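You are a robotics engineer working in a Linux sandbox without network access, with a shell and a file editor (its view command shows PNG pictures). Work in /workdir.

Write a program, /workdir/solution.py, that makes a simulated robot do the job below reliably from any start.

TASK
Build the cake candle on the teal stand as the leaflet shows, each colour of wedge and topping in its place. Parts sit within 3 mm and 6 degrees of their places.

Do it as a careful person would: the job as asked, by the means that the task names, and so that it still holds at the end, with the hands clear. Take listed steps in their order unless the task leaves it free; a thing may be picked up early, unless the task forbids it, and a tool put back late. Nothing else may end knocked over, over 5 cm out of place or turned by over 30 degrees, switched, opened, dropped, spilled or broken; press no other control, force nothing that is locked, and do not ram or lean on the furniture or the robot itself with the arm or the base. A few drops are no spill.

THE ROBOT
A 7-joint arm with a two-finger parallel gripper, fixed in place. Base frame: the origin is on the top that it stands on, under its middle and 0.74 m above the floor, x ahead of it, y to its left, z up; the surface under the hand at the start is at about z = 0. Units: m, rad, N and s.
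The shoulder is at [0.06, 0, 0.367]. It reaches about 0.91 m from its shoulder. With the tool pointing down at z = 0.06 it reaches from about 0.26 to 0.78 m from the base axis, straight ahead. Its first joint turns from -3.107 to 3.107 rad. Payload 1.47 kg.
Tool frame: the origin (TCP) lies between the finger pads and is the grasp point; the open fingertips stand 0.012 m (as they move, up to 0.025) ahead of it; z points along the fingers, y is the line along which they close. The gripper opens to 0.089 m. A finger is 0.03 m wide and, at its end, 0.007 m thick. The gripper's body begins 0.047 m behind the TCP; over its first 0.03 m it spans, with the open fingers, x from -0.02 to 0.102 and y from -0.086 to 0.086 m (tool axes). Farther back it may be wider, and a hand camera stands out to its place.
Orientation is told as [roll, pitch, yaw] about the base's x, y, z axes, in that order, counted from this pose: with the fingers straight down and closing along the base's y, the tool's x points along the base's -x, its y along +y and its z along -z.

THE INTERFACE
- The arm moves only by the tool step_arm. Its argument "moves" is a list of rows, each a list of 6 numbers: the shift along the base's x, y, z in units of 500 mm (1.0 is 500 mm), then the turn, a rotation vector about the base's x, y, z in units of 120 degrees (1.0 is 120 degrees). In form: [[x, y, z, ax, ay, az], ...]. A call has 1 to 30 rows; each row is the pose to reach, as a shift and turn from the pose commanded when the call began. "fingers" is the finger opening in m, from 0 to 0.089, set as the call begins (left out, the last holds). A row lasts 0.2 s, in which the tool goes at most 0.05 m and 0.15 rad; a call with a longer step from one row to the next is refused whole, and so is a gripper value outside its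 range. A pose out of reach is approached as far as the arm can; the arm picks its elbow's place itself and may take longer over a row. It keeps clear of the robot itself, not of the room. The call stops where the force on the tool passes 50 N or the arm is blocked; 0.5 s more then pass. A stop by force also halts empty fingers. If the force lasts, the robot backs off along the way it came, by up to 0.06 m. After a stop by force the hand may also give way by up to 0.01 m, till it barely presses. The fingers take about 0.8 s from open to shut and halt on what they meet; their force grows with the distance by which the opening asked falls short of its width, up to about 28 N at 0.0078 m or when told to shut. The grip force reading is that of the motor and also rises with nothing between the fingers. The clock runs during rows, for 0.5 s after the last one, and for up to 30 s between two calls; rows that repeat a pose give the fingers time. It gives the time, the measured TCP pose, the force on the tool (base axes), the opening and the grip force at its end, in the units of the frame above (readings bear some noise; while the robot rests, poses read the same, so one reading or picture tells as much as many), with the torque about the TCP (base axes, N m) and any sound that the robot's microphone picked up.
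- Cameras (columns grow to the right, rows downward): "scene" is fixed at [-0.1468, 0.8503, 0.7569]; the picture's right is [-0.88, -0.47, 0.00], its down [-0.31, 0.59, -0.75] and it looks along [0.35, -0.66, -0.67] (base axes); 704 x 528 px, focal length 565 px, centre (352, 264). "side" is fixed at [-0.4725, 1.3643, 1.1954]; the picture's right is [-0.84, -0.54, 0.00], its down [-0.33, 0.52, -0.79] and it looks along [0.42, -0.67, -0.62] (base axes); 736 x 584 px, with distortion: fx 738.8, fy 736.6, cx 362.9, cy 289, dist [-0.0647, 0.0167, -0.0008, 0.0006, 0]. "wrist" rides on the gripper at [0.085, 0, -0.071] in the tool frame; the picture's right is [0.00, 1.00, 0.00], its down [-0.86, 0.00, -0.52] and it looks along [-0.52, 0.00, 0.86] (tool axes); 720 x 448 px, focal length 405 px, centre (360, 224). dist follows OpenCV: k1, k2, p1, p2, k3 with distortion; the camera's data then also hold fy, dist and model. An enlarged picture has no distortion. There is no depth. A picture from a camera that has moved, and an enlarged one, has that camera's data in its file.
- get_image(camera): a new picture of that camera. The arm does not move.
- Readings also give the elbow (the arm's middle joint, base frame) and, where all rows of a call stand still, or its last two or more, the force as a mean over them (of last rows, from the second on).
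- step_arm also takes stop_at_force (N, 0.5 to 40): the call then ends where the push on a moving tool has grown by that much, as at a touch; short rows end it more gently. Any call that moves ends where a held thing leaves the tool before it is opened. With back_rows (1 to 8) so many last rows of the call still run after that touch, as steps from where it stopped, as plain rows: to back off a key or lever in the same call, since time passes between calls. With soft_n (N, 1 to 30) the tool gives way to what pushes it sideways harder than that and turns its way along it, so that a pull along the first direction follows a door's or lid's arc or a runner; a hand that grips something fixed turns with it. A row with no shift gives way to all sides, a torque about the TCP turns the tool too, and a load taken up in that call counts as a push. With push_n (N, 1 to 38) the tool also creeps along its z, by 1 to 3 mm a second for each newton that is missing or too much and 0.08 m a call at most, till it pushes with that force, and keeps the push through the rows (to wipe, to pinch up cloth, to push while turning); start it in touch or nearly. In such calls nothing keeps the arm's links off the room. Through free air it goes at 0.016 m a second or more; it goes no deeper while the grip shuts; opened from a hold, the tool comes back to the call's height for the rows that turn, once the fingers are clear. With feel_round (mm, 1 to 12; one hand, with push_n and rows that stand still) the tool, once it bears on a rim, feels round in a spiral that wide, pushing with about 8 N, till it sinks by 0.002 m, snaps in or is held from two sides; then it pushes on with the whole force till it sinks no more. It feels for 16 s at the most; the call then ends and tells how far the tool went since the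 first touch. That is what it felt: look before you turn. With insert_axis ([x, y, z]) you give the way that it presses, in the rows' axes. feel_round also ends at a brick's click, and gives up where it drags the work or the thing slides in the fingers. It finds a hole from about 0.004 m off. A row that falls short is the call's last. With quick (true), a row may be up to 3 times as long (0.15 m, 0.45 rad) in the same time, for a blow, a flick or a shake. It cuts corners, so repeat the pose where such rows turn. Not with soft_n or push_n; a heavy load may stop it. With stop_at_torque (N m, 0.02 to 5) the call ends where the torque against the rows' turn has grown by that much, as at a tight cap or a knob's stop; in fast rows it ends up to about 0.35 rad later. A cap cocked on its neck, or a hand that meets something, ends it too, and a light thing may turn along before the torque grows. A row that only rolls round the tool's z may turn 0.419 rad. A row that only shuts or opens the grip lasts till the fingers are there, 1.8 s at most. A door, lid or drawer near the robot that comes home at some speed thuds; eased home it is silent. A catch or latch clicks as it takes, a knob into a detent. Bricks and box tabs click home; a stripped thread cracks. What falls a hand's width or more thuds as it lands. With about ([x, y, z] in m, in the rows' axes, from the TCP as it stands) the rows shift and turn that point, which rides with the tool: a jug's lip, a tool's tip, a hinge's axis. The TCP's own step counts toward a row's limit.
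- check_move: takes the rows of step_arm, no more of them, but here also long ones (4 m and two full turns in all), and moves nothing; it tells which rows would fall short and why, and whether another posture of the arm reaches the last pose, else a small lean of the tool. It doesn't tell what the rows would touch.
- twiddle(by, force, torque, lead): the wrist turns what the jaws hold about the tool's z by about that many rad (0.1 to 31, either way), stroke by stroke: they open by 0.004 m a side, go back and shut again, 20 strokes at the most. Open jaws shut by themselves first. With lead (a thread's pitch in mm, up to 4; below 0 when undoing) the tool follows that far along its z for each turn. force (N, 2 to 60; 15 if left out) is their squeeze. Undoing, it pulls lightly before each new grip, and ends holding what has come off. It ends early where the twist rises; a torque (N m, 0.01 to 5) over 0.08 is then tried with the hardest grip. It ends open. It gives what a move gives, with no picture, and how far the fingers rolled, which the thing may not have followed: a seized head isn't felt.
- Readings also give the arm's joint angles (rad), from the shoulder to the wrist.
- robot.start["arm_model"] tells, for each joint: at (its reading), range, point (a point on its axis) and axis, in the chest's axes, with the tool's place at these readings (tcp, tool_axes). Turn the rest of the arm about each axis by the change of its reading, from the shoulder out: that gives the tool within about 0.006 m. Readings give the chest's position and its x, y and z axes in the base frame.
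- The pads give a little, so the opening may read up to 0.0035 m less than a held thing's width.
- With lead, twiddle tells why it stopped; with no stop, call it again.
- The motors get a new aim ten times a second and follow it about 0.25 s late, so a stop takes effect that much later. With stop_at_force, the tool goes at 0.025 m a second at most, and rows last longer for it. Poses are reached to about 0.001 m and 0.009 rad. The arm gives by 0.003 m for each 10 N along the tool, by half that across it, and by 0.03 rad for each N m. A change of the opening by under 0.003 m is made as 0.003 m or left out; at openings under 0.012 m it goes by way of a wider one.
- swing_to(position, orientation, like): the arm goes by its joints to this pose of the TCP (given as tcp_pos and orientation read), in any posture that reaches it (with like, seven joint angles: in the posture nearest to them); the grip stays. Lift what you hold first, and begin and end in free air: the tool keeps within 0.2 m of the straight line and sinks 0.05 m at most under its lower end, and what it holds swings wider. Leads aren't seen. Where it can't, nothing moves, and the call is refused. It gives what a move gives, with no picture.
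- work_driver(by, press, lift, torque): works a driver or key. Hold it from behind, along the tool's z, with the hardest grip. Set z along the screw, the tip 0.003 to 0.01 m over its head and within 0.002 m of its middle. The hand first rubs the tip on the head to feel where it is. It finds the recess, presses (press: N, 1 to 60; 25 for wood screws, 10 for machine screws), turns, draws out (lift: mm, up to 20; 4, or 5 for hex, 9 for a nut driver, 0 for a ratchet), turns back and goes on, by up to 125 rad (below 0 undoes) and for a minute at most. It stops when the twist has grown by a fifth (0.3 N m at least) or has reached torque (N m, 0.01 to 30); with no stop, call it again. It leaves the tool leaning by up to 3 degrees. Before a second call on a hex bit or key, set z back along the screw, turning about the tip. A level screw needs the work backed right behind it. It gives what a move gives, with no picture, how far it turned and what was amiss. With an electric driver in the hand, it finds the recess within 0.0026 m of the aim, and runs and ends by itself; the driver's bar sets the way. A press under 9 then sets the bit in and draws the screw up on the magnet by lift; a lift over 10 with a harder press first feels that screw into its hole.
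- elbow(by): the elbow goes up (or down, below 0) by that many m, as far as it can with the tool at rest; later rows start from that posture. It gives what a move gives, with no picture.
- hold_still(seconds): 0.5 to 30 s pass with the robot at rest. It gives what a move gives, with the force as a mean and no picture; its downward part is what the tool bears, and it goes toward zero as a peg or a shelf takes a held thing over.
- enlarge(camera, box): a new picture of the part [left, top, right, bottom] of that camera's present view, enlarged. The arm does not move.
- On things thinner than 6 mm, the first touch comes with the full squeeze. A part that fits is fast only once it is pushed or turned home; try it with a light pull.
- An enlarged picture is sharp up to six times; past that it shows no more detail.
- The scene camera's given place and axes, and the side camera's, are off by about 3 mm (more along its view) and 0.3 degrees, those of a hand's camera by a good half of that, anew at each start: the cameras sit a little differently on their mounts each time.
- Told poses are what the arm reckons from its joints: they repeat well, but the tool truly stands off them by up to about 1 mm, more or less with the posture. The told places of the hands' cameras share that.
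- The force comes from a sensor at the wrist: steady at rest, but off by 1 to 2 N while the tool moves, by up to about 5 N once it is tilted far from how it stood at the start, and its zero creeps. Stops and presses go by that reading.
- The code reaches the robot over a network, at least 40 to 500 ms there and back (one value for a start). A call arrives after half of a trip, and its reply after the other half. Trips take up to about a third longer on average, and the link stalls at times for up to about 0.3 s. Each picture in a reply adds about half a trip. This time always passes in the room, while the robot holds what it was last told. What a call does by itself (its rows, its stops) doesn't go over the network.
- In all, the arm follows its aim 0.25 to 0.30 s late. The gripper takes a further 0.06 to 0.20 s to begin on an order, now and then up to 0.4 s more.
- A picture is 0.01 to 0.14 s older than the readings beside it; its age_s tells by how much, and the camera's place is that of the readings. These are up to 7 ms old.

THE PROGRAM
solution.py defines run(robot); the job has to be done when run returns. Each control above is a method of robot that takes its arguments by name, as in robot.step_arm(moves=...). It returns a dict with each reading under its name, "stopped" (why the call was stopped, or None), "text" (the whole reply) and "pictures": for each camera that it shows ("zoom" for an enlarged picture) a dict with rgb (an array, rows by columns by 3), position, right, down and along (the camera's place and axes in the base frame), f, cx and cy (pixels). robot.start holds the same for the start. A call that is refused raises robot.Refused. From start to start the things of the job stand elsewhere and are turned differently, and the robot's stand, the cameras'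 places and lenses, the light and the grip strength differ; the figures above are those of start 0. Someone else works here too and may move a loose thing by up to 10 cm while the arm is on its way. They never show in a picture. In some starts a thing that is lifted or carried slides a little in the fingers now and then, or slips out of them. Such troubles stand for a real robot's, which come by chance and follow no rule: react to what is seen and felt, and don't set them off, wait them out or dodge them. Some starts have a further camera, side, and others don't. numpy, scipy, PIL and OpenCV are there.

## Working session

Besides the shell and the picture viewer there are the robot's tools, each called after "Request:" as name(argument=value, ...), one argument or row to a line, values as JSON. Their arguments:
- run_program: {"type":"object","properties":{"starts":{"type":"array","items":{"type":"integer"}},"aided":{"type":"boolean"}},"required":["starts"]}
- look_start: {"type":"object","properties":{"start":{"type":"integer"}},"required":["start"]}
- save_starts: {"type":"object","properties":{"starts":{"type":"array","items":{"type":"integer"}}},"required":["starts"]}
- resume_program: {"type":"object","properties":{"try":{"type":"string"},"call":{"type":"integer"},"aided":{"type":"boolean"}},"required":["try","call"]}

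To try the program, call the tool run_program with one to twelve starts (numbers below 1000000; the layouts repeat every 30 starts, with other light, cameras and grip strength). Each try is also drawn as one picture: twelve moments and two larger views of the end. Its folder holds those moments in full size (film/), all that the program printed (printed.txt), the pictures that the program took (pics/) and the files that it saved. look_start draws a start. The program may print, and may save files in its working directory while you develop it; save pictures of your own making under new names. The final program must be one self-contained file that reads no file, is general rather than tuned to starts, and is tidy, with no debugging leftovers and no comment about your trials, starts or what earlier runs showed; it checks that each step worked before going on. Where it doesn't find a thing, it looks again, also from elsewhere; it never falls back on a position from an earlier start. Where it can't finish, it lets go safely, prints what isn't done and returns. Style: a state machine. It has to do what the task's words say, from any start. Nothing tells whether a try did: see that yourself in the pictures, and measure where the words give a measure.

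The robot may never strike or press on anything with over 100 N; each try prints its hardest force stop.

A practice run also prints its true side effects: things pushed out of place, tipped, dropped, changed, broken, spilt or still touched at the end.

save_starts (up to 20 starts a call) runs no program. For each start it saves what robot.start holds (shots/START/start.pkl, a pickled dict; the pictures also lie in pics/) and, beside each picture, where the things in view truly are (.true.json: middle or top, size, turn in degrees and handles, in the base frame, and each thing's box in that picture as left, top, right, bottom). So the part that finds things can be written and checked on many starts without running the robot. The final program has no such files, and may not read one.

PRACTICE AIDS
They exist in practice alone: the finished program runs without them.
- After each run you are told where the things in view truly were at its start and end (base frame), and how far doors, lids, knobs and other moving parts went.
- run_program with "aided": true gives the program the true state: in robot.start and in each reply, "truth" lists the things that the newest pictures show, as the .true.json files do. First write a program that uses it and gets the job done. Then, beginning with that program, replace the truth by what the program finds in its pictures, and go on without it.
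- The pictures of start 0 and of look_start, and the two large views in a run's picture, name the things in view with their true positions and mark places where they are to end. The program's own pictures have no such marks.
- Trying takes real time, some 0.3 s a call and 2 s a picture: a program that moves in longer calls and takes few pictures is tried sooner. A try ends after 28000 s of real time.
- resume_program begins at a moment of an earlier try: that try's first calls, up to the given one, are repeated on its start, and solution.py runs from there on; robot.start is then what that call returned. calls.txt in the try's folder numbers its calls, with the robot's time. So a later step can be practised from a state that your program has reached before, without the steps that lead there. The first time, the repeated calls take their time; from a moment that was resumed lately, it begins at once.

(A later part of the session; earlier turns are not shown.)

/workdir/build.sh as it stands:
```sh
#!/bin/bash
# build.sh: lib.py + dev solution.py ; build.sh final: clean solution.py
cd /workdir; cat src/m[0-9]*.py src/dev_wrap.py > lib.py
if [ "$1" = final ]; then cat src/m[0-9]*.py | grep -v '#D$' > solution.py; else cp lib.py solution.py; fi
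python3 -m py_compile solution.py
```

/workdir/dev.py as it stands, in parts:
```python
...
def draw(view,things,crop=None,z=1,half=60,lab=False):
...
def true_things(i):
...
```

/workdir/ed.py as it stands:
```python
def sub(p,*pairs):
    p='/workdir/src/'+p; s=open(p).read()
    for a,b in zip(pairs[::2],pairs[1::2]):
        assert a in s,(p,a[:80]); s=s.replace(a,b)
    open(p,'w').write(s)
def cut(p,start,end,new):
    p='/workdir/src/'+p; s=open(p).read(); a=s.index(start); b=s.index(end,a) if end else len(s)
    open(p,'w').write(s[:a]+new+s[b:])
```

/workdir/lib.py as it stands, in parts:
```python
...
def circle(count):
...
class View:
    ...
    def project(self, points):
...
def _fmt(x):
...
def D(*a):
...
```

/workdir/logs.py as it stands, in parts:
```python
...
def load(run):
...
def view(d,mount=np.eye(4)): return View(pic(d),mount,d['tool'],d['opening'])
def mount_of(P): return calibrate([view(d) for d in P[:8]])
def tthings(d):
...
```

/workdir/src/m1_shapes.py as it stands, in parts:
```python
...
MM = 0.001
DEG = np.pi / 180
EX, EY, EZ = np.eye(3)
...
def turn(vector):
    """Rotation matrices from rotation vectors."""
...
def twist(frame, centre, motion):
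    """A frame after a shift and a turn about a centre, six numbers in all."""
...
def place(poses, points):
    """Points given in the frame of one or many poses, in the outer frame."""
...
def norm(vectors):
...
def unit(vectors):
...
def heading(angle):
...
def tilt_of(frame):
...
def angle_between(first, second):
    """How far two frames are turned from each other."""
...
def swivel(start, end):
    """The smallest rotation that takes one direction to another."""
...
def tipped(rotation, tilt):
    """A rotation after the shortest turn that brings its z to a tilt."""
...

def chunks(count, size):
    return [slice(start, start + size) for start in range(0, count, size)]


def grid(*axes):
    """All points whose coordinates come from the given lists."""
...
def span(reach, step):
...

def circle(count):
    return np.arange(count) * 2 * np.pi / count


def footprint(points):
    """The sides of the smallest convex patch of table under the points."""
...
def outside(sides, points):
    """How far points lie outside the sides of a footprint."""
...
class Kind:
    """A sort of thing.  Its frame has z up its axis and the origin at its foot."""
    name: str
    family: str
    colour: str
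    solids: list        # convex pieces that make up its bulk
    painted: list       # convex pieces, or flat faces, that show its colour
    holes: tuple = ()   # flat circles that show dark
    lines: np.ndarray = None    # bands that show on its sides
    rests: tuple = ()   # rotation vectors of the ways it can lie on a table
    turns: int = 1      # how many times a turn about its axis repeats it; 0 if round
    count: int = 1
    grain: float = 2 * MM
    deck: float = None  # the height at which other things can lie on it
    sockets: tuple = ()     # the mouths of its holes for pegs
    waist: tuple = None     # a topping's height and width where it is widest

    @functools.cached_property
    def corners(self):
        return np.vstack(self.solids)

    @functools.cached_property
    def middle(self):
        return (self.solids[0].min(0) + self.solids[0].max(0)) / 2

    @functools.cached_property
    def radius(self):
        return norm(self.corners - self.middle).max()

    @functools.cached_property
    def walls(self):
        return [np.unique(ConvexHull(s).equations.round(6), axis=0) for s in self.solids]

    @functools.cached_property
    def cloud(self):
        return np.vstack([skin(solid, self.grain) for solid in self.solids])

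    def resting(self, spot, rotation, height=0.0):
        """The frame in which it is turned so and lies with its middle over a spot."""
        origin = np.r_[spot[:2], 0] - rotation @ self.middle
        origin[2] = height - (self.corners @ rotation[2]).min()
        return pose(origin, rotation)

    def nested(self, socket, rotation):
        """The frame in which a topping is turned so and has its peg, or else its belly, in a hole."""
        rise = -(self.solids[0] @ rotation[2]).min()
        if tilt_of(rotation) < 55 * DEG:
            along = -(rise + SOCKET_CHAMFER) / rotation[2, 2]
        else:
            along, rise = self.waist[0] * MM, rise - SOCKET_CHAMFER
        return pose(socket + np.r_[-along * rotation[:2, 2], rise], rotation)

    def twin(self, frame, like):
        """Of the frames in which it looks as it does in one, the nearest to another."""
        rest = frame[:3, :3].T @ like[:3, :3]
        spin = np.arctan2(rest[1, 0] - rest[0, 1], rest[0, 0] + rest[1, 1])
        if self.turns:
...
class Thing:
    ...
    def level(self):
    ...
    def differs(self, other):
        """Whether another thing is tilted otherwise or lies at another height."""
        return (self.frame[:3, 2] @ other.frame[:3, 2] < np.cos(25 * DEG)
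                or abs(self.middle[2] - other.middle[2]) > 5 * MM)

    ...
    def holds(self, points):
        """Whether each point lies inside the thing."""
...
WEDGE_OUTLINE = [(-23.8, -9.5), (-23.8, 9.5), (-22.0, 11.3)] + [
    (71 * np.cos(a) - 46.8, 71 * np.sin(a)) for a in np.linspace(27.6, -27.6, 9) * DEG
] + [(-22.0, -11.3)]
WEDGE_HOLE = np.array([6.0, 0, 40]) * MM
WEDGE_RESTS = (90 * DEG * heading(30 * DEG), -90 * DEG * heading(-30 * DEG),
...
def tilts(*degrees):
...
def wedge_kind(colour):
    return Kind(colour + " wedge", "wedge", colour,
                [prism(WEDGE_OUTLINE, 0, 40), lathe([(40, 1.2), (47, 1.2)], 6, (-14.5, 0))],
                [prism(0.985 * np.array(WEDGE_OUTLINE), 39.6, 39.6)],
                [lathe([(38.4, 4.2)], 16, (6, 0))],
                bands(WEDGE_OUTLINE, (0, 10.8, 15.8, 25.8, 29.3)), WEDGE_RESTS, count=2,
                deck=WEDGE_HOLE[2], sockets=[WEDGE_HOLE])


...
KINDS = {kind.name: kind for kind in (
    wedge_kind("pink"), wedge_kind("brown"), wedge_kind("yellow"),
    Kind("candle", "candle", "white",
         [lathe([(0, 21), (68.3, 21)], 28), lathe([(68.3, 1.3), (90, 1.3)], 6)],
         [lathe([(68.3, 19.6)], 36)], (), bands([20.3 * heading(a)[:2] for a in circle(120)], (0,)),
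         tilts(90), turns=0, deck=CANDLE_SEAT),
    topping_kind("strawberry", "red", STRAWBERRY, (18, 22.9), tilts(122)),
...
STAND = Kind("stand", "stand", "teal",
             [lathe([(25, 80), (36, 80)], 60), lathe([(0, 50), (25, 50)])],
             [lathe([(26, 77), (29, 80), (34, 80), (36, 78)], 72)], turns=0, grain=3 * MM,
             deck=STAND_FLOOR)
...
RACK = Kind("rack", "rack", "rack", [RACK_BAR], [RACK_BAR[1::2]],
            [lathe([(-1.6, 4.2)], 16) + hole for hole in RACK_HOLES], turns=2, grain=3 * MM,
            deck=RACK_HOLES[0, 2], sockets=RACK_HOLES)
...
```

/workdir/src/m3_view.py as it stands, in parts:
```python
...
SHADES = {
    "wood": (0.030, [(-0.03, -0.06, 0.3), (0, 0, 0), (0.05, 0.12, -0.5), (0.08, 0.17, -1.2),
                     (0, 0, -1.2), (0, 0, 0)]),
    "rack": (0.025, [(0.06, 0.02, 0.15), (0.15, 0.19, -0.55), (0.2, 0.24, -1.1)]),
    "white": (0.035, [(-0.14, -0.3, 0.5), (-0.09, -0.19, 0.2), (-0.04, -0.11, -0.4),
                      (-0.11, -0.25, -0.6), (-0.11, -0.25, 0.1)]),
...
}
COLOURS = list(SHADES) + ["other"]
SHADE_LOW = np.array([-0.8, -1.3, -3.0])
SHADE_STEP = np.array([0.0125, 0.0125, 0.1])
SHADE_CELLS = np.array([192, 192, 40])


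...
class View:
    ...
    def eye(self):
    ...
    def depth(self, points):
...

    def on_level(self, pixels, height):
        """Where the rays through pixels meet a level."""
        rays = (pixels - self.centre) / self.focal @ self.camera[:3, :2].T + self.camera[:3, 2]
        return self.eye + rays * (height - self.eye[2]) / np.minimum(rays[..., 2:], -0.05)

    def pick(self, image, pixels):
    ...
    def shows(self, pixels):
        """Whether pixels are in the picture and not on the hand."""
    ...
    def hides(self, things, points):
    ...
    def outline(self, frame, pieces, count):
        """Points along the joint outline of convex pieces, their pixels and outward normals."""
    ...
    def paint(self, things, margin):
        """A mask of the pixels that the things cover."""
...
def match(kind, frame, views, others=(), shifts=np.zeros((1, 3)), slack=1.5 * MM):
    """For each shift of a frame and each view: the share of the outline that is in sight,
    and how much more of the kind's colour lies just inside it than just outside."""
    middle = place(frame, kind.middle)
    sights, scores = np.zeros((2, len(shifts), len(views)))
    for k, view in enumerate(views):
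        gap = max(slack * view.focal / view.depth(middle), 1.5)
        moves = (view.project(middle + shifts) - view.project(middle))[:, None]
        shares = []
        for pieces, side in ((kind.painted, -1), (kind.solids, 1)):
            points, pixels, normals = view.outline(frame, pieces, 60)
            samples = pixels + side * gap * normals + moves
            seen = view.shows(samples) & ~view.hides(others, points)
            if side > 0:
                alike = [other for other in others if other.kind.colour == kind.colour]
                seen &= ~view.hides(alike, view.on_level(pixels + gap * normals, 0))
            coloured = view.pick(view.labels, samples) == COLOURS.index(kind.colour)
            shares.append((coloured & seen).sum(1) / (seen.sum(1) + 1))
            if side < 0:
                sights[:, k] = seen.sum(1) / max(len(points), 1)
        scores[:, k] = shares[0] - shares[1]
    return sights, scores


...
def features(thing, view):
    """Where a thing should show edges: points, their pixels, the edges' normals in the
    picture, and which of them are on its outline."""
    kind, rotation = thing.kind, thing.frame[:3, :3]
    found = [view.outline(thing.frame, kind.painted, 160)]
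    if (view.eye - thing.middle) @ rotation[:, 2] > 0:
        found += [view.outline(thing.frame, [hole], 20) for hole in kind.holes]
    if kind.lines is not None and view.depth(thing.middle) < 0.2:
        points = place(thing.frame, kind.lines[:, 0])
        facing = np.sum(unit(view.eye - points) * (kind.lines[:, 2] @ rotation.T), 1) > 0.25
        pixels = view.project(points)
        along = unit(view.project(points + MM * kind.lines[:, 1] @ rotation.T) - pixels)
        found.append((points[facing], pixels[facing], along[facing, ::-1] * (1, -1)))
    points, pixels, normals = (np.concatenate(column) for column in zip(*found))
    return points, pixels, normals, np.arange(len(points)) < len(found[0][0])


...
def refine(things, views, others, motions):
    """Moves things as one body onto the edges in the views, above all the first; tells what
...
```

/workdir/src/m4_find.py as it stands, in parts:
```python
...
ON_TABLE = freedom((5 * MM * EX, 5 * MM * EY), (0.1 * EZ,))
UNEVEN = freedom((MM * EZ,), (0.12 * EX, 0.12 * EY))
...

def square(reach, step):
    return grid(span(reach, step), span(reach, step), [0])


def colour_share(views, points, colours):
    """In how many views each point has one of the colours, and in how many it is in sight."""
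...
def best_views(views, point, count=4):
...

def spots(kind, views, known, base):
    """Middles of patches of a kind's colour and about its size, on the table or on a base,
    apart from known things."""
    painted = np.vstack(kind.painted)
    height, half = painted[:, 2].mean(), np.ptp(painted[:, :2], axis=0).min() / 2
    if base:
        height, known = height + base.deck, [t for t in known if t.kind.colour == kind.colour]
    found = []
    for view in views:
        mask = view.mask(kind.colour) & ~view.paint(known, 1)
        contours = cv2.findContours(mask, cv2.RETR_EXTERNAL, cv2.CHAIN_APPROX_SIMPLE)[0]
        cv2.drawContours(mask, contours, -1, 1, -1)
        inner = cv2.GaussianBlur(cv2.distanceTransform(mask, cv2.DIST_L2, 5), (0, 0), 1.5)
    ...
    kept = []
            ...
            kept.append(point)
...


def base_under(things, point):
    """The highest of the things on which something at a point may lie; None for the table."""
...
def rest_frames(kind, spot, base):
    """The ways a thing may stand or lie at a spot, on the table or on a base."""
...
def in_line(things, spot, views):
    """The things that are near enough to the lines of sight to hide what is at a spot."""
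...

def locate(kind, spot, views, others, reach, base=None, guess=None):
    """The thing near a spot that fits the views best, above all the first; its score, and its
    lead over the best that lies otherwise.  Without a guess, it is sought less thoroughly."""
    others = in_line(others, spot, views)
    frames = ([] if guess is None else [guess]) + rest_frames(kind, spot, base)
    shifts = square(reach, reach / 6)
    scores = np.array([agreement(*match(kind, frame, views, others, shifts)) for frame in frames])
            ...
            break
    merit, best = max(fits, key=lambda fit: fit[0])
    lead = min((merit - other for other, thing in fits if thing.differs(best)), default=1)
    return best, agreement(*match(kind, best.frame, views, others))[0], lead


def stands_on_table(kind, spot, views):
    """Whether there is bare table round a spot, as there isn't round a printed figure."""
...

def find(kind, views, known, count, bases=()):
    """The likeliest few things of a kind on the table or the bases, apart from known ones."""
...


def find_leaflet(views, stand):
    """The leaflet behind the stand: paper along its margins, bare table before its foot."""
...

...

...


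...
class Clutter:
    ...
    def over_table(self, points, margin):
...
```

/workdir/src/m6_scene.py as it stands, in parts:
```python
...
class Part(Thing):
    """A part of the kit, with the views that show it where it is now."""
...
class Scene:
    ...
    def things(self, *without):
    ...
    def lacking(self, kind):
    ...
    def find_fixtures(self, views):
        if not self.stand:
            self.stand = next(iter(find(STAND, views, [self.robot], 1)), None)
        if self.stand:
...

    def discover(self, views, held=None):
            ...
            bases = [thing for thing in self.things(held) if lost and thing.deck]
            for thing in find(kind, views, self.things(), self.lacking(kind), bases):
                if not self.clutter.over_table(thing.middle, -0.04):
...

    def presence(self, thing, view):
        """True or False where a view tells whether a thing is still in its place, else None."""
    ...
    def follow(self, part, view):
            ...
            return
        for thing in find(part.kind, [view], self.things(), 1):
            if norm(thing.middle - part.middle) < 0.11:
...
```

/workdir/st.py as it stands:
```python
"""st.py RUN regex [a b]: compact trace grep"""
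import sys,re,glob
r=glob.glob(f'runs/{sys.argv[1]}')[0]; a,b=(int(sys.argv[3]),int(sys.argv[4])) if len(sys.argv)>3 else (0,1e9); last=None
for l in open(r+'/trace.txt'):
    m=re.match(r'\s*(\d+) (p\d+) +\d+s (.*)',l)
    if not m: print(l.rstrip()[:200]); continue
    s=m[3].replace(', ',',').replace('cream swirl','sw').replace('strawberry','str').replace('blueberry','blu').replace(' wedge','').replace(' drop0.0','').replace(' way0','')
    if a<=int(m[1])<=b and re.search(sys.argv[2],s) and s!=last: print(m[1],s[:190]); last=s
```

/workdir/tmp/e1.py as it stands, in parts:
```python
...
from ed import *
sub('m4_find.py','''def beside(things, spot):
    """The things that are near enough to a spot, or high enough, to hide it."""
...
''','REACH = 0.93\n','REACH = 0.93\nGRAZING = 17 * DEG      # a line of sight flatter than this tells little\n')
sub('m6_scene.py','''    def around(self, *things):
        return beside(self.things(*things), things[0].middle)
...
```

```bash
cd /workdir; cat > tmp/t1.py <<'E'
import sys; sys.path.insert(0,'/workdir')
from logs import *
P=load('015_start134'); M=mount_of(P); T=[]
for n in (285,289):
    d=[d for d in P if d['n']>=n][0]; v=view(d,M); im=v.rgb[...,::-1].copy(); cv2.circle(im,tuple(v.project(np.array([.915,-.276,.013])).astype(int)),16,(0,0,255),1); T.append(cv2.resize(im,None,fx=.7,fy=.7))
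P=load('015_start128'); M=mount_of(P)
for n in (202,206):
    d=[d for d in P if d['n']>=n][0]; v=view(d,M); T.append(cv2.resize(v.rgb[...,::-1],None,fx=.7,fy=.7))
cv2.imwrite('tmp/a.png',np.vstack([np.hstack(T[:2]),np.hstack(T[2:])]))
E
python3 tmp/t1.py; sed -n 1,8p runs/015_start134/trace.txt | cut -c1-250; python3 st.py 015_start134 '.' 282 293; python3 rd.py 015_start128 201 206 | cut -c1-250;  python3 st.py 015_start128 '.' 206 225
```

```text
   0 p0       0s -- SURVEY
   9 p4       5s survey [0.21, -0.33, 0.49] <stand [429, -220, 18] t0 y-1 ERR [-1.3, -0.5, 0.0] t0 dy178.7> <leaflet [461, -532, 132] t0 y178>
  11 p5       8s survey [0.69, 0.15, 0.49] <stand [429, -220, 18] t0 y-1> <leaflet [460, -532, 132] t0 y178>
  13 p6      11s survey [0.69, 0.27, 0.49] <stand [429, -220, 18] t0 y-1> <leaflet [461, -532, 132] t0 y178>
  15 p7      14s survey [0.57, -0.09, 0.49] <stand [429, -220, 18] t0 y-1 ERR [-1.3, -0.5, 0.0] t0 dy178.7> <leaflet [461, -532, 132] t0 y178>
  17 p8      17s survey [0.39, -0.04, 0.49] <stand [429, -220, 18] t0 y-1> <leaflet [461, -532, 132] t0 y178>
  20 p9      20s survey [0.15, -0.51, 0.49] <stand [429, -220, 18] t0 y-1> <leaflet [461, -532, 132] t0 y178 ERR [-2.0, -1.8, -0.5] t0 dy0.3>
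  20 p9      21s found <pink wedge [134, -282, 23] t0 y162 ERR [-0.5, -0.3, -0.5] t0 dy-0.9>
282 relocate 2 0.28 0.00 0.01 <str [910,-275,13] t122 y-146 ERR [480.3,-106.9,-66.0] t0>
282 relocate 1 0.00 0.00 0.01 <str [911,-277,13] t122 y179 ERR [480.9,-108.7,-66.0] t0>
282 -- CHOOSE
282 -- SEARCH
285 found <str [915,-276,13] t122 y72 ERR [485.4,-107.7,-66.0] t0>
285 -- CHOOSE
285 -- INSPECT
289 relocate 2 0.34 0.10 0.04 <str [916,-276,13] t122 y72 ERR [485.6,-107.9,-66.0] t0>
289 relocate 1 0.23 0.23 0.05 <str [923,-281,18] t0 y1 ERR [492.6,-113.0,-61.5] t0>
289 -- CHOOSE
289 -- SEARCH
293 found <str [913,-284,13] t122 y93 ERR [483.0,-116.0,-66.0] t0>
293 -- CHOOSE
293 -- INSPECT
201 swing_to {} [356.5, 58.9, 139.3] [1.0, -71.0, -107.0] F [-1.0, -0.3, -0.6] T [-0.07, -0.05, 0.15] op 0.0227 g 23.7  {}
202 get_image {'camera': 'wrist'}
203 step_arm {'moves': 24, 'stop_at_force': 4.0} [356.6, 59.0, 95.6] [1.0, -71.0, -107.0] F [-0.7, -0.1, -0.4] T [-0.06, -0.02, 0.11] op 0.0227 g 23.7 stopped in row 13: the force on the tool changed by as much as was asked; the commanded pose now li
204 step_arm {'moves': 3, 'fingers': 0.0319} [356.5, 59.0, 95.6] [1.0, -71.0, -107.0] F [-0.7, -0.2, -0.5] T [-0.06, -0.03, 0.11] op 0.0314 g 0.1  {}
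205 step_arm {'moves': 4} [356.1, 58.6, 141.2] [1.0, -71.0, -107.0] F [-0.7, -0.1, -0.6] T [-0.08, -0.03, 0.11] op 0.0314 g 0.0  {}
206 get_image {'camera': 'wrist'}
206 cake 0.51 [-0.08,-1.12,1.05] <stand [389,6,19] t0 y-135 ERR [0.2,-0.6,1.1] t0 dy-0.2>
206 relocate 1 0.00 0.00 0.00 <str [353,46,18] t1 y-106 ERR [0.9,1.4,-61.5] t0>
206 -- CHOOSE
206 -- ALIGN
209 rack <rack [346,-234,9] t0 y45 ERR [-0.9,-0.6,0.0] t0 dy-0.1>
211 refind 0.05 [-14.62,28.31,0.0]
213 refind 0.41 [0.0,0.0,0.0]
213 cake 0.80 [-0.13,-0.02,-0.66] <stand [389,6,17] t0 y-135 ERR [0.0,-0.6,-0.7] t0 dy-0.2>
213 found <str [352,44,78] t0 y0 ERR [0.4,-0.5,-1.1] t0>
213 -- CHOOSE
213 misfit True [0.78,0.0] <str [352,44,78] t0 y135 ERR [0.4,-0.5,-1.1] t0>
213 -- INSPECT
217 relocate 2 0.70 0.63 0.09 <sw [576,-1,16] t0 y1 ERR [-0.3,0.1,-0.5] t0>
217 relocate 1 0.85 0.85 0.01 <sw [575,4,12] t53 y-107 ERR [-1.0,4.8,-5.0] t0>
217 -- CHOOSE
217 plan <sw [576,-1,16] t0 y0 ERR [-0.3,0.1,-0.5] t0> 3 <cost2.1 w23 op39 place0 goal [339,-7,60] t0> None
217 -- APPROACH
220 relocate 3 0.79 0.87 0.17 <sw [576,0,16] t0 y2 ERR [-0.3,0.7,-0.5] t0>
220 near True room 11.79
220 -- GRIP
224 grip 23.70 23.40 [0.1,-0.38,0.39]
225 -- CARRY
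```

View /workdir/tmp/a.png

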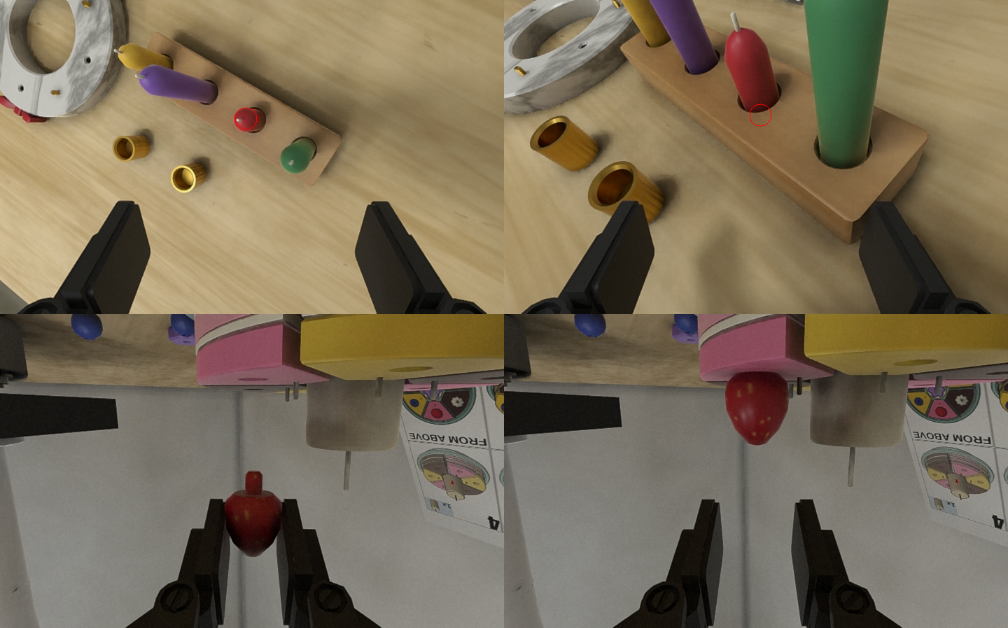

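```bash
cd /workdir; cp -r src tmp/src_015; cat > tmp/e2.py <<'E'
import sys; sys.path.insert(0,'/workdir')
from ed import *
sub('m1_shapes.py','''    def resting(self, spot, rotation, height=0.0):
''','''    @functools.cached_property
    def facets(self):
        """Points spread over its bulk, and their outward normals, as long as their areas."""
        points, walls = self.cloud[::7], self.walls[0]
        normals = walls[(points @ walls[:, :3].T + walls[:, 3]).argmax(1), :3]
        return points, normals / np.abs(normals).sum(1, keepdims=True)

    def tumbled(self, frame):
        """Whether it is a block whose top is no longer what shows best."""
        return self.lines is not None and tilt_of(frame) > 20 * DEG

    def coat(self, frame):
        """The pieces that show its colour in a frame."""
        return self.solids if self.tumbled(frame) else self.painted

    def fall(self, rotation):
        """How far it is from standing; a wedge on its flank has to be turned twice."""
        return tilt_of(rotation) + (self.family == "wedge") * abs(rotation[2, 1])

    def laid(self, rotation):
        """A rotation after the shortest turns that stand it up and lay it in each of its rests."""
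        rests = [np.zeros(3), *self.rests]
        if self.family == "wedge":
            return [swivel(rotation @ turn(rest)[2], EZ) @ rotation for rest in rests]
        return [tipped(rotation, norm(rest)) for rest in rests]

    def settled(self, rotation):
        """The nearest rotation in which it rests on a level."""
        return min(self.laid(rotation), key=lambda laid: angle_between(laid, rotation))

    def resting(self, spot, rotation, height=0.0):
''','''        return (self.frame[:3, 2] @ other.frame[:3, 2] < np.cos(25 * DEG)
''','''        rolled = self.kind.family == "wedge" and self.frame[2, :3] @ other.frame[2, :3] < 0.9
        return (rolled or self.frame[:3, 2] @ other.frame[:3, 2] < 0.9
''','''WEDGE_HOLE = np.array''','''WEDGE_STRIPES = (10.8, 15.8, 25.8, 29.3)
WEDGE_HOLE = np.array''','bands(WEDGE_OUTLINE, (0, 10.8, 15.8, 25.8, 29.3))','bands(WEDGE_OUTLINE, (0, *WEDGE_STRIPES))')
sub('m3_view.py','''COLOURS = list(SHADES) + ["other"]
''','''COLOURS = list(SHADES) + ["other"]
# What the sponge of a wedge may be taken for, and whether the glaze is the richer in colour.
SPONGE = {"pink": ("brown",), "brown": ("red", "rack")}
RICHER_GLAZE = {"pink": 1, "yellow": 1, "brown": -1}
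''','''    for k, view in enumerate(views):
        gap = max(''','''    sponge = SPONGE.get(kind.colour, ()) if kind.tumbled(frame) else ()
    numbers = [COLOURS.index(colour) for colour in (kind.colour, *sponge)]
    for k, view in enumerate(views):
        gap = max(''','((kind.painted, -1), (kind.solids, 1))','((kind.coat(frame), -1), (kind.solids, 1))',
'''            coloured = view.pick(view.labels, samples) == COLOURS.index(kind.colour)
''','''            coloured = np.isin(view.pick(view.labels, samples), numbers[:1] if side > 0 else numbers)
''','found = [view.outline(thing.frame, kind.painted, 160)]','found = [view.outline(thing.frame, kind.coat(thing.frame), 160)]',
'''    if kind.lines is not None and view.depth(thing.middle) < 0.2:
''','''    if kind.lines is not None and view.depth(thing.middle) < 0.2 + 0.2 * kind.tumbled(thing.frame):
''')
sub('m4_find.py','''def spots(kind, views, known, base):''','''def spots(kind, views, known, base, fallen):''',
'''        contours = cv2.findContours(''','''        if fallen and kind.family == "wedge":
            mask = cv2.morphologyEx(mask, cv2.MORPH_CLOSE, np.ones((13, 13)))
        contours = cv2.findContours(''',
'''def locate(kind, spot, views, others, reach, base=None, guess=None):
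    """The thing near a spot that fits the views best, above all the first; its score, and its
    lead over the best that lies otherwise.  Without a guess, it is sought less thoroughly."""
    others = in_line(others, spot, views)
    frames = ([] if guess is None else [guess]) + rest_frames(kind, spot, base)
''','''class Silhouette:
    """How well a wedge or a candle near a spot, turned any way, covers its colours in views."""

    def __init__(self, kind, spot, views, others):
        self.kind, self.views, self.spot = kind, views, spot
        heights = kind.facets[0][:, 2] / MM
        self.layers = np.searchsorted(WEDGE_STRIPES, heights) % 2 * (kind.family == "wedge")
        self.maps = []
        for view in views:
            rays = unit(view.rays(grid(*(np.arange(0, size, 4) + 1.5 for size in view.size[::-1]))
                                  [:, ::-1]))
            hidden = view.hides(others, view.eye + rays * (norm(view.eye - spot) - 10 * MM))
            blind = cv2.resize(hidden.reshape(view.size[::-1] // 4).astype(np.uint8), view.size)
            blind |= view.shielded | view.paint([t for t in others if t.kind is kind], 1)
            body = view.mask(kind.colour, *SPONGE.get(kind.colour, ())) * 2.0 - 1
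            body[view.mask("rack") & view.paint([t for t in others if t.kind is RACK], 2) > 0] = -1
            image = np.dstack([body, 0.4 * view.mask("white") - 0.7 * body - 0.3])
            image[blind > 0] = 0
            image[[0, -1]] = image[:, [0, -1]] = 0
            self.maps.append(cv2.GaussianBlur(image, (0, 0), 1.0))

    def scores(self, frames):
        """About 1 for a frame that covers just the right colours, less for any other."""
        points, normals = self.kind.facets
        places, middles = place(frames, points), place(frames, self.kind.middle)
        total = 0
        for view, image in zip(self.views, self.maps):
            rays = (view.eye - middles)[:, None] @ frames[:, :3, :3]
            areas = np.maximum(unit(rays[:, 0]) @ normals.T, 0)
            values = view.pick(image, view.project(places))[:, np.arange(len(points)), self.layers]
            total += (areas * values).sum(1) * (view.depth(self.spot) / view.depth(middles)) ** 2
        return (4 * total / len(self.views) / norm(normals).sum()
                + np.minimum(places[..., 2].min(1) + MM, 0) / (30 * MM))

    def search(self):
        """Frames that score well, found by letting many climb at random; the best comes first."""
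        random = np.random.default_rng(0)
        frames = np.tile(np.eye(4), (1500, 1, 1))
        frames[:, :3, :3] = Rotation.random(len(frames), random).as_matrix()
        frames[:, :3, 3] = self.spot - frames[:, :3, :3] @ self.kind.middle
        scores = self.scores(frames)
        for size in np.geomspace(1, 0.12, 45):
            trials = frames.copy()
            trials[:, :3, :3] = turn(random.normal(0, 0.2 * size, (len(frames), 3))) @ frames[:, :3, :3]
            trials[:, :3, 3] += (place(frames, self.kind.middle) - place(trials, self.kind.middle)
                                 + random.normal(0, 7 * MM * size, (len(frames), 3)))
            gains = self.scores(trials) - scores
            frames[gains > 0] = trials[gains > 0]
            scores += np.maximum(gains, 0)
            best = np.argsort(-scores)[:max(int(0.88 * len(frames)), 100)]
            frames, scores = frames[best], scores[best]
        return frames

    def glaze(self, frame):
        """From 1 where the glaze of a wedge shows at the top of a frame, to -1 at its foot."""
        points, normals = self.kind.facets
        heights, contrasts = points[:, 2] / MM, [0]
        for view in self.views:
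            pixels = view.project(place(frame, points))
            seen = view.shows(pixels) & (np.abs(normals[:, 2]) < 0.1) & (
                unit(normals) @ frame[:3, :3].T @ unit(view.eye - self.spot) > 0.3)
            colours = view.pick(view.rgb, pixels) + 1.0
            richness = 1 - colours.min(1) / colours.max(1)
            bands = [richness[seen & (np.abs(heights - middle) < 4)] for middle in (35, 5)]
            if min(map(len, bands)) > 3:
                contrasts.append(np.median(bands[0]) - np.median(bands[1]))
        return np.clip(RICHER_GLAZE.get(self.kind.colour, 0) * sum(contrasts) / 0.06, -1, 1)


def tumbled_fits(kind, spot, views, others, guesses):
    """Merits and fits of a wedge or a candle that may lie any way near a spot."""
    silhouette = Silhouette(kind, spot, views, others)
    found = []
    for frame in silhouette.search():
        if len(found) < 3 and all(Thing(kind, frame).differs(other) for other in found):
            found.append(Thing(kind, frame))
    flip = twist(np.eye(4), kind.middle, np.r_[0, 0, 0, np.pi * EX])
    fits = []
    for frame in guesses + [thing.frame @ end for thing in found for end in (np.eye(4), flip)]:
        thing = Thing(kind, frame)
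        quality = refine([thing], views, others, np.hstack([ON_TABLE, UNEVEN * (3, 1, 1)]))
        base, rotation = base_under(others, thing.middle), kind.settled(thing.frame[:3, :3])
        flat = Thing(kind, kind.resting(thing.middle, rotation, base.deck if base else 0))
        if angle_between(rotation, thing.frame) < 12 * DEG and abs(flat.level - thing.level) < 0.02:
            flat.frame[:3, 3] += (flat.middle - thing.middle)[2] * (
                (views[0].eye - thing.middle) / (views[0].eye - thing.middle)[2] - EZ)
            flat_quality = refine([flat], views, others, ON_TABLE) + 0.1
            if flat_quality > quality:
                thing, quality = flat, flat_quality
        fits.append(((quality + silhouette.scores(thing.frame[None])[0]) / 2
                     + 0.1 * silhouette.glaze(thing.frame), thing))
    return fits


def locate(kind, spot, views, others, reach, base=None, guess=None, fallen=False):
    """The thing near a spot that fits the views best, above all the first; its score, and its
    lead over the best that lies otherwise.  Without a guess, it is sought less thoroughly."""
    others = in_line(others, spot, views)
    frames = ([] if guess is None else [guess]) + rest_frames(kind, spot, base)
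''','''    merit, best = max(fits, key=lambda fit: fit[0])
    lead =''','''    D("merit", fits[0][0]) if kind.lines is not None else 0  #D
    if kind.lines is not None and (fallen or guess is not None and fits[0][0] < 0.55):
        fits = tumbled_fits(kind, spot, views, others, [fits[0][1].frame])
    merit, best = max(fits, key=lambda fit: fit[0])
    lead =''')
cut('m4_find.py','def find(kind','def find_leaflet','''def find(kind, views, known, bases=()):
    """Things of a kind apart from known ones, the likeliest first.  Where bases are given,
    they may have fallen, and lie on those as well as on the table."""
    found = []
    for base in (None, *bases):
        for spot in spots(kind, views, known, base, bool(bases)):
            near = best_views(views, spot)
            if not near or not (base or stands_on_table(kind, spot, views)) or any(
                    norm(thing.middle - spot) < kind.radius / 2 for _, thing in found):
                continue
            thing, score, _ = locate(kind, spot, near, known, max(10 * MM, kind.radius / 3), base,
                                     fallen=bool(bases))
            if score > 0.5 and not any(other.holds(thing.middle) for other in known):
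                found.append((score - 0.15 * bool(base), thing))
    kept = []
    for _, thing in sorted(found, key=lambda entry: -entry[0]):
        if all(norm(np.cross(unit(thing.middle - views[0].eye), other.middle - thing.middle))
               > 0.6 * kind.radius for other in kept):
            kept.append(thing)
    return kept


''')
sub('m3_view.py','''    def on_level(self, pixels, height):
        """Where the rays through pixels meet a level."""
        rays = (pixels - self.centre) / self.focal @ self.camera[:3, :2].T + self.camera[:3, 2]
''','''    def rays(self, pixels):
        return (pixels - self.centre) / self.focal @ self.camera[:3, :2].T + self.camera[:3, 2]

    def on_level(self, pixels, height):
        """Where the rays through pixels meet a level."""
        rays = self.rays(pixels)
''')
sub('m6_scene.py','find(STAND, views, [self.robot], 1)','find(STAND, views, [self.robot])','find(part.kind, [view], self.things(), 1)','find(part.kind, [view], self.things())[:1]')
cut('m6_scene.py','''            for thing in find(kind, views, self.things(), self.lacking(kind), bases):''','''    def presence(''','''            found = [thing for thing in find(kind, views, self.things(), bases)
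                     if self.clutter.over_table(thing.middle, -0.04) and not self.is_decoy(thing)]
            found.sort(key=lambda thing: norm(thing.middle - self.stand.middle) > KIT_SPREAD)
            for thing in found[:self.lacking(kind)]:
                part = Part(kind, thing.frame, best_views(views, thing.middle))
                if lost:
                    self.missing.remove(lost[0])
                    part.tries, part.fallen = lost[0].tries, lost.pop(0).fallen
                self.parts.append(part)
                D("found", part)  #D

    def is_decoy(self, thing):
        """Whether something at a thing's place has more than once been mistaken for its like."""
        return sum(other.kind is thing.kind and norm(other.middle - thing.middle) < 0.06
                   for other in self.mistakes) > 1

''')
E
python3 tmp/e2.py && ./build.sh && cat > tmp/t4.py <<'E'
import sys,glob; sys.path.insert(0,'/workdir')
from logs import *
out=[]
for i in range(30):
    P,S,R=true_things(i); out.append(max(norm((p.middle-S.middle)[:2]) for p in P))
print(np.round(sorted(out),2))
P=load('015_start132'); M=mount_of(P); V={d['n']:(view(d,M),d) for d in P if d['n']>152 and d['cam']=='wrist'}
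K=KINDS['yellow wedge']; T=[]
for ns in ([155],[158],[163],[166],[169],[191],[198],[217],[158,163],[175,188],[213,217,220],[244]):
    vs=[V[n][0] for n in ns]; d=V[ns[0]][1]; others=[t for t in tthings(d) if t.tilt<10]
    t0=time.time(); sp=spots(K,vs,others,None,True); sp=min(sp,key=lambda s:norm(s-(.478,.105,.03))) if sp else None
    if sp is None: print(ns,'no spot'); sp=np.array([.47,.11,.03])
    th,score,lead=locate(K,sp,vs,others,.012,None,None,True)
    print(ns,np.round(sp*1e3),lib._fmt(th),np.round(th.frame[2,:3],2),round(th.level*1e3,1),'score %.2f lead %.2f %.1fs'%(score,lead,time.time()-t0))
    v=vs[0]; im=draw(v,[],th.middle,2,70) ; o=np.round(v.project(th.middle))-70
    for u in features(th,v)[1]: cv2.circle(im,tuple(np.round((u-o+.5)*2-.5).astype(int).tolist()),1,(0,255,0),-1)
    T.append(im)
cv2.imwrite('tmp/a.png',np.vstack([np.hstack(T[k:k+4]) for k in (0,4,8)]))
E
python3 tmp/t4.py
```

```text
[0.36 0.36 0.37 0.38 0.38 0.39 0.39 0.4  0.41 0.41 0.41 0.42 0.42 0.42
 0.43 0.44 0.44 0.44 0.44 0.44 0.45 0.45 0.45 0.45 0.46 0.46 0.47 0.47
 0.48 0.49]
[155] [488. 111.  40.] <yellow wedge [488, 109, 37] t95 y-75> [ 0.31  0.95 -0.08] 9.7 score 0.39 lead 0.01 1.7s
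[158] [463.  86.  40.] <yellow wedge [479, 103, 26] t90 y-70> [ 0.45 -0.89 -0.01] 3.9 score 0.18 lead 0.01 1.3s
[163] [477. 109.  40.] <yellow wedge [473, 104, 32] t90 y-72> [ 0.92  0.39 -0.  ] 6.1 score 0.28 lead 0.01 1.2s
[166] [478. 110.  40.] <yellow wedge [474, 101, 35] t83 y-67> [0.89 0.44 0.12] 7.1 score 0.15 lead 0.02 1.3s
[169] [461. 112.  40.] <yellow wedge [469, 97, 35] t62 y-97> [0.89 0.03 0.46] 2.8 score 0.10 lead 0.03 1.5s
[191] [474. 114.  40.] <yellow wedge [477, 101, 28] t83 y-81> [ 0.61 -0.78  0.13] 2.7 score 0.45 lead 0.05 1.2s
[198] [480.  93.  40.] <yellow wedge [493, 76, 60] t64 y-115> [0.87 0.24 0.44] 26.6 score 0.11 lead 0.02 1.2s
[217] [468.  78.  40.] <yellow wedge [444, 77, 49] t100 y135> [-0.68 -0.72 -0.17] 12.2 score 0.05 lead 0.09 1.3s
[158, 163] [477. 109.  40.] <yellow wedge [481, 106, 28] t90 y-69> [ 0.35 -0.94 -0.  ] 2.5 score 0.36 lead 0.08 2.4s
[175, 188] [481. 111.  40.] <yellow wedge [477, 105, 25] t89 y-71> [0.86 0.5  0.01] -0.4 score 0.33 lead 0.01 2.3s
[213, 217, 220] [477. 109.  40.] <yellow wedge [478, 106, 21] t90 y-71> [0.5  0.86 0.  ] -0.1 score 0.70 lead 0.26 3.4s
[244] [472. 100.  40.] <yellow wedge [470, 102, 25] t91 y-67> [ 0.88  0.47 -0.02] -0.8 score 0.20 lead 0.01 1.2s
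```

View /workdir/tmp/a.png

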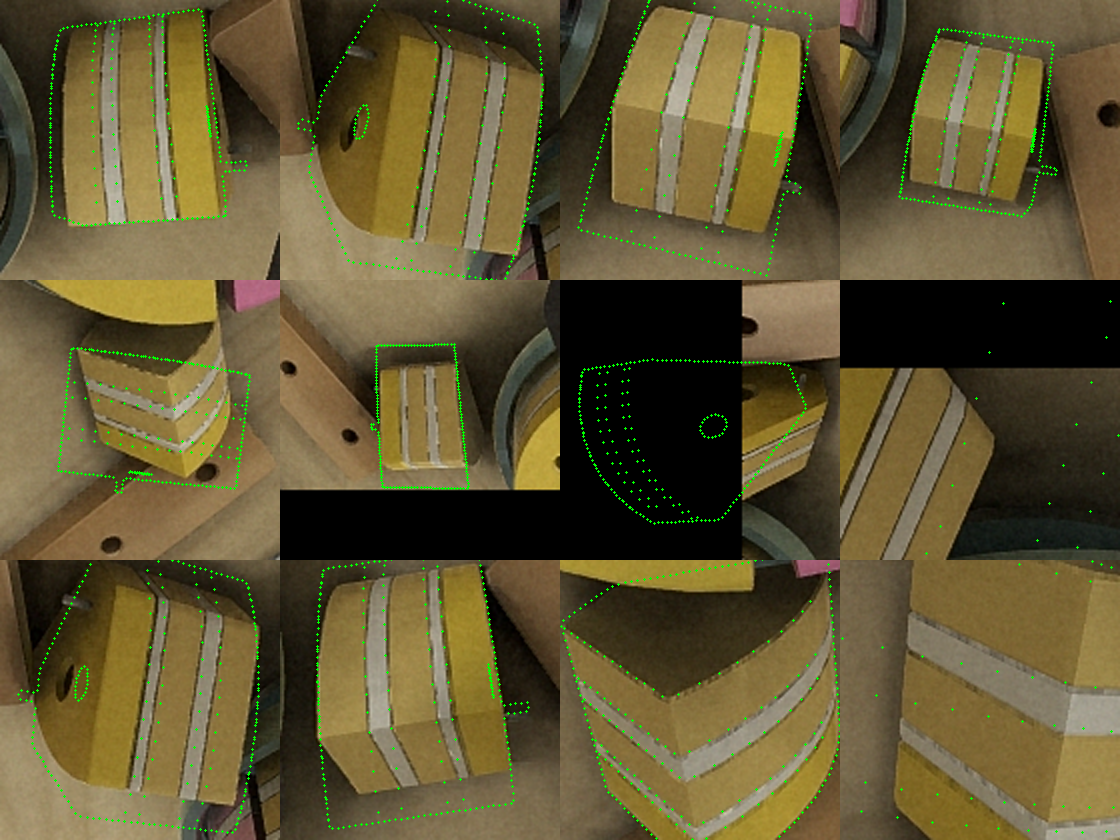

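```bash
cd /workdir; cat > tmp/t5.py <<'E'
import sys,glob; sys.path.insert(0,'/workdir')
from logs import *
P=load('015_start132'); M=mount_of(P); V={d['n']:(view(d,M),d) for d in P if d['n']>152 and d['cam']=='wrist'}
K=KINDS['yellow wedge']; T=[]
vs=[V[n][0] for n in (213,217,220)]; others=[t for t in tthings(V[213][1]) if t.tilt<10]
true=locate(K,np.array([.477,.109,.04]),vs,others,.012,None,None,True)[0]; import pickle; pickle.dump(true.frame,open('tmp/true132.pkl','wb'))
for n in (155,158,163,169):
    v=V[n][0]; others=[t for t in tthings(V[n][1]) if t.tilt<10]; s=Silhouette(K,true.middle+.015*EZ,[v],others); F=s.search(); print(n,s.scores(true.frame[None]),s.scores(F[:1]),s.scores(F[-1:]))
    o=np.round(v.project(true.middle)).astype(int)-100
    T.append(np.vstack([cv2.warpAffine(((s.maps[0][...,k]+1)*127).astype(np.uint8),np.array([[1,0,-o[0]],[0,1,-o[1]]],float),(200,200)) for k in (0,1)]))
cv2.imwrite('tmp/a.png',np.hstack(T))
E
python3 tmp/t5.py
```

```text
155 [0.62360528] [0.72156145] [0.25102422]
158 [0.52217831] [0.74890265] [0.35848026]
163 [0.54411158] [0.61463145] [0.22351316]
169 [0.26197087] [0.31512386] [0.11069352]
```

View /workdir/tmp/a.png

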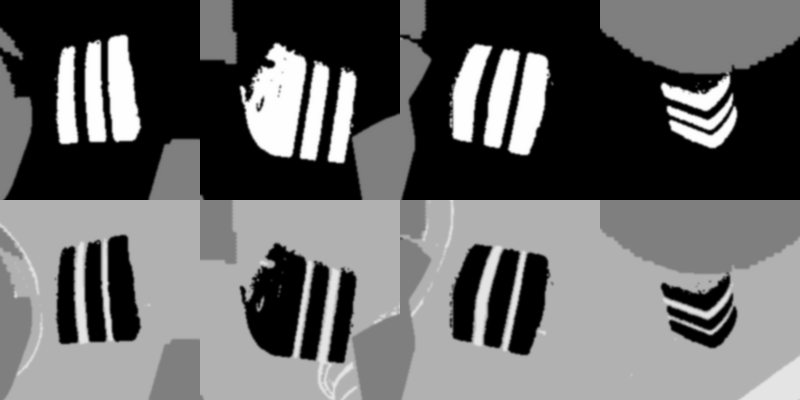

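```bash
cd /workdir; cat > tmp/e3.py <<'E'
import sys; sys.path.insert(0,'/workdir')
from ed import *
cut('m1_shapes.py','''    @functools.cached_property
    def facets(self):''','''    def tumbled(self''','')
sub('m1_shapes.py','''def chunks(count, size):''','''def patches(outline, heights):
    """Small patches that tile an upright prism given in millimetres, cut at some heights:
    their middles, and their outward normals, as long as their shares of the area."""
    outline, rows = np.array(outline), []
    for start, end in zip(outline, np.roll(outline, -1, 0)):
        count = int(norm(end - start) / 7) + 1
        facing = np.cross(np.r_[end - start, 0], EZ) / count
        facing *= np.sign(facing[:2] @ start)
        rows += [(np.r_[start + (end - start) * (k + 0.5) / count, (low + high) / 2],
                  facing * (high - low))
                 for k in range(count) for low, high in itertools.pairwise(heights)]
    cells = square(36, 6)
    rows += [(cell + height * EZ, way * 36 * EZ) for height, way in ((0, -1), (heights[-1], 1))
             for cell in cells[outside(footprint(outline), cells) < 0]]
    middles, normals = np.swapaxes(rows, 0, 1)
    return middles * MM, normals / norm(normals).sum()


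def chunks(count, size):''','''def circle(count):''','''def square(reach, step):
    return grid(span(reach, step), span(reach, step), [0])


def circle(count):''','''    rests: tuple = ()   #''','''    facets: tuple = None        # patches that tile a block
    rests: tuple = ()   #''','return self.lines is not None and tilt_of','return self.facets is not None and tilt_of',
'''bands(WEDGE_OUTLINE, (0, *WEDGE_STRIPES)), WEDGE_RESTS, count=2,
                deck=''','''bands(WEDGE_OUTLINE, (0, *WEDGE_STRIPES)),
                patches(WEDGE_OUTLINE, sorted([0, 5.4, 20.8, 34.6, 40, *WEDGE_STRIPES])),
                WEDGE_RESTS, count=2, deck=''',
'''         tilts(90), turns=0''','''         patches([21 * heading(a)[:2] for a in circle(20)], np.linspace(0, 68.3, 13)),
         tilts(90), turns=0''')
sub('m4_find.py','''def square(reach, step):
    return grid(span(reach, step), span(reach, step), [0])


''','','''            rays = (view.eye - middles)[:, None] @ frames[:, :3, :3]
            areas = np.maximum(unit(rays[:, 0]) @ normals.T, 0)
            values = view.pick(image, view.project(places))[:, np.arange(len(points)), self.layers]
            total += (areas * values).sum(1) * (view.depth(self.spot) / view.depth(middles)) ** 2
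        return (4 * total / len(self.views) / norm(normals).sum()
                + np.minimum(places[..., 2].min(1) + MM, 0) / (30 * MM))
''','''            eyes = place(np.linalg.inv(frames), view.eye)
            areas = (np.maximum(eyes @ normals.T - np.sum(points * normals, 1), 0)
                     / view.depth(places) ** 3 * view.depth(self.spot) ** 2)
            values = view.pick(image, view.project(places))[:, np.arange(len(points)), self.layers]
            total += (areas * values).sum(1)
        return 4 * total / len(self.views) + np.minimum(places[..., 2].min(1) + MM, 0) / (30 * MM)
''','''        places, middles = place(frames, points), place(frames, self.kind.middle)
        total = 0
''','''        places, total = place(frames, points), 0
''','''            image = np.dstack([body,''','''            body[(body < 0) & (view.rgb[..., 1] < 0.5 * np.median(view.rgb[..., 1]))] = 0
            image = np.dstack([body,''','if kind.lines is not None and (fallen','if kind.facets and (fallen')
E
python3 tmp/e3.py && ./build.sh && python3 tmp/t5.py && python3 tmp/t4.py | tail -12
```

```text
155 [0.84115278] [0.83202087] [0.35594779]
158 [0.82051282] [0.7548816] [0.42617483]
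163 [0.67521083] [0.6723753] [0.31001668]
169 [0.51158149] [0.32286681] [0.1793934]
[155] [488. 111.  40.] <yellow wedge [479, 106, 24] t90 y-71> [-1.  0.  0.] 0.0 score 0.54 lead 0.26 1.5s
[158] [463.  86.  40.] <yellow wedge [471, 93, 30] t91 y-78> [ 0.6   0.8  -0.01] 7.5 score 0.33 lead 0.14 1.3s
[163] [477. 109.  40.] <yellow wedge [479, 106, 32] t90 y-71> [-0.03 -1.   -0.01] -2.0 score 0.57 lead 0.03 1.2s
[166] [478. 110.  40.] <yellow wedge [479, 105, 36] t88 y-70> [ 0.14 -0.99  0.04] 4.9 score 0.55 lead 0.00 1.2s
[169] [461. 112.  40.] <yellow wedge [470, 117, 37] t96 y-69> [ 0.45  0.89 -0.1 ] 13.9 score 0.47 lead 0.16 1.2s
[191] [474. 114.  40.] <yellow wedge [470, 105, 31] t88 y-71> [0.52 0.85 0.03] 9.5 score 0.32 lead 0.07 1.4s
[198] [480.  93.  40.] <yellow wedge [488, 82, 59] t116 y98> [-0.83 -0.33 -0.44] 27.7 score 0.17 lead 0.01 1.4s
[217] [468.  78.  40.] <yellow wedge [455, 71, 49] t52 y-73> [-0.54  0.57  0.62] 6.6 score 0.10 lead 0.01 1.4s
[158, 163] [477. 109.  40.] <yellow wedge [478, 105, 22] t90 y-69> [ 0.49  0.87 -0.  ] 1.3 score 0.47 lead 0.13 2.8s
[175, 188] [481. 111.  40.] <yellow wedge [475, 115, 32] t30 y-73> [0.27 0.42 0.86] 1.1 score 0.52 lead 0.09 2.2s
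[213, 217, 220] [477. 109.  40.] <yellow wedge [478, 106, 21] t90 y-71> [0.5  0.86 0.  ] -0.1 score 0.70 lead 0.33 3.9s
[244] [472. 100.  40.] <yellow wedge [476, 112, 31] t97 y-67> [ 0.63  0.76 -0.12] 6.5 score 0.26 lead 0.02 1.3s
```

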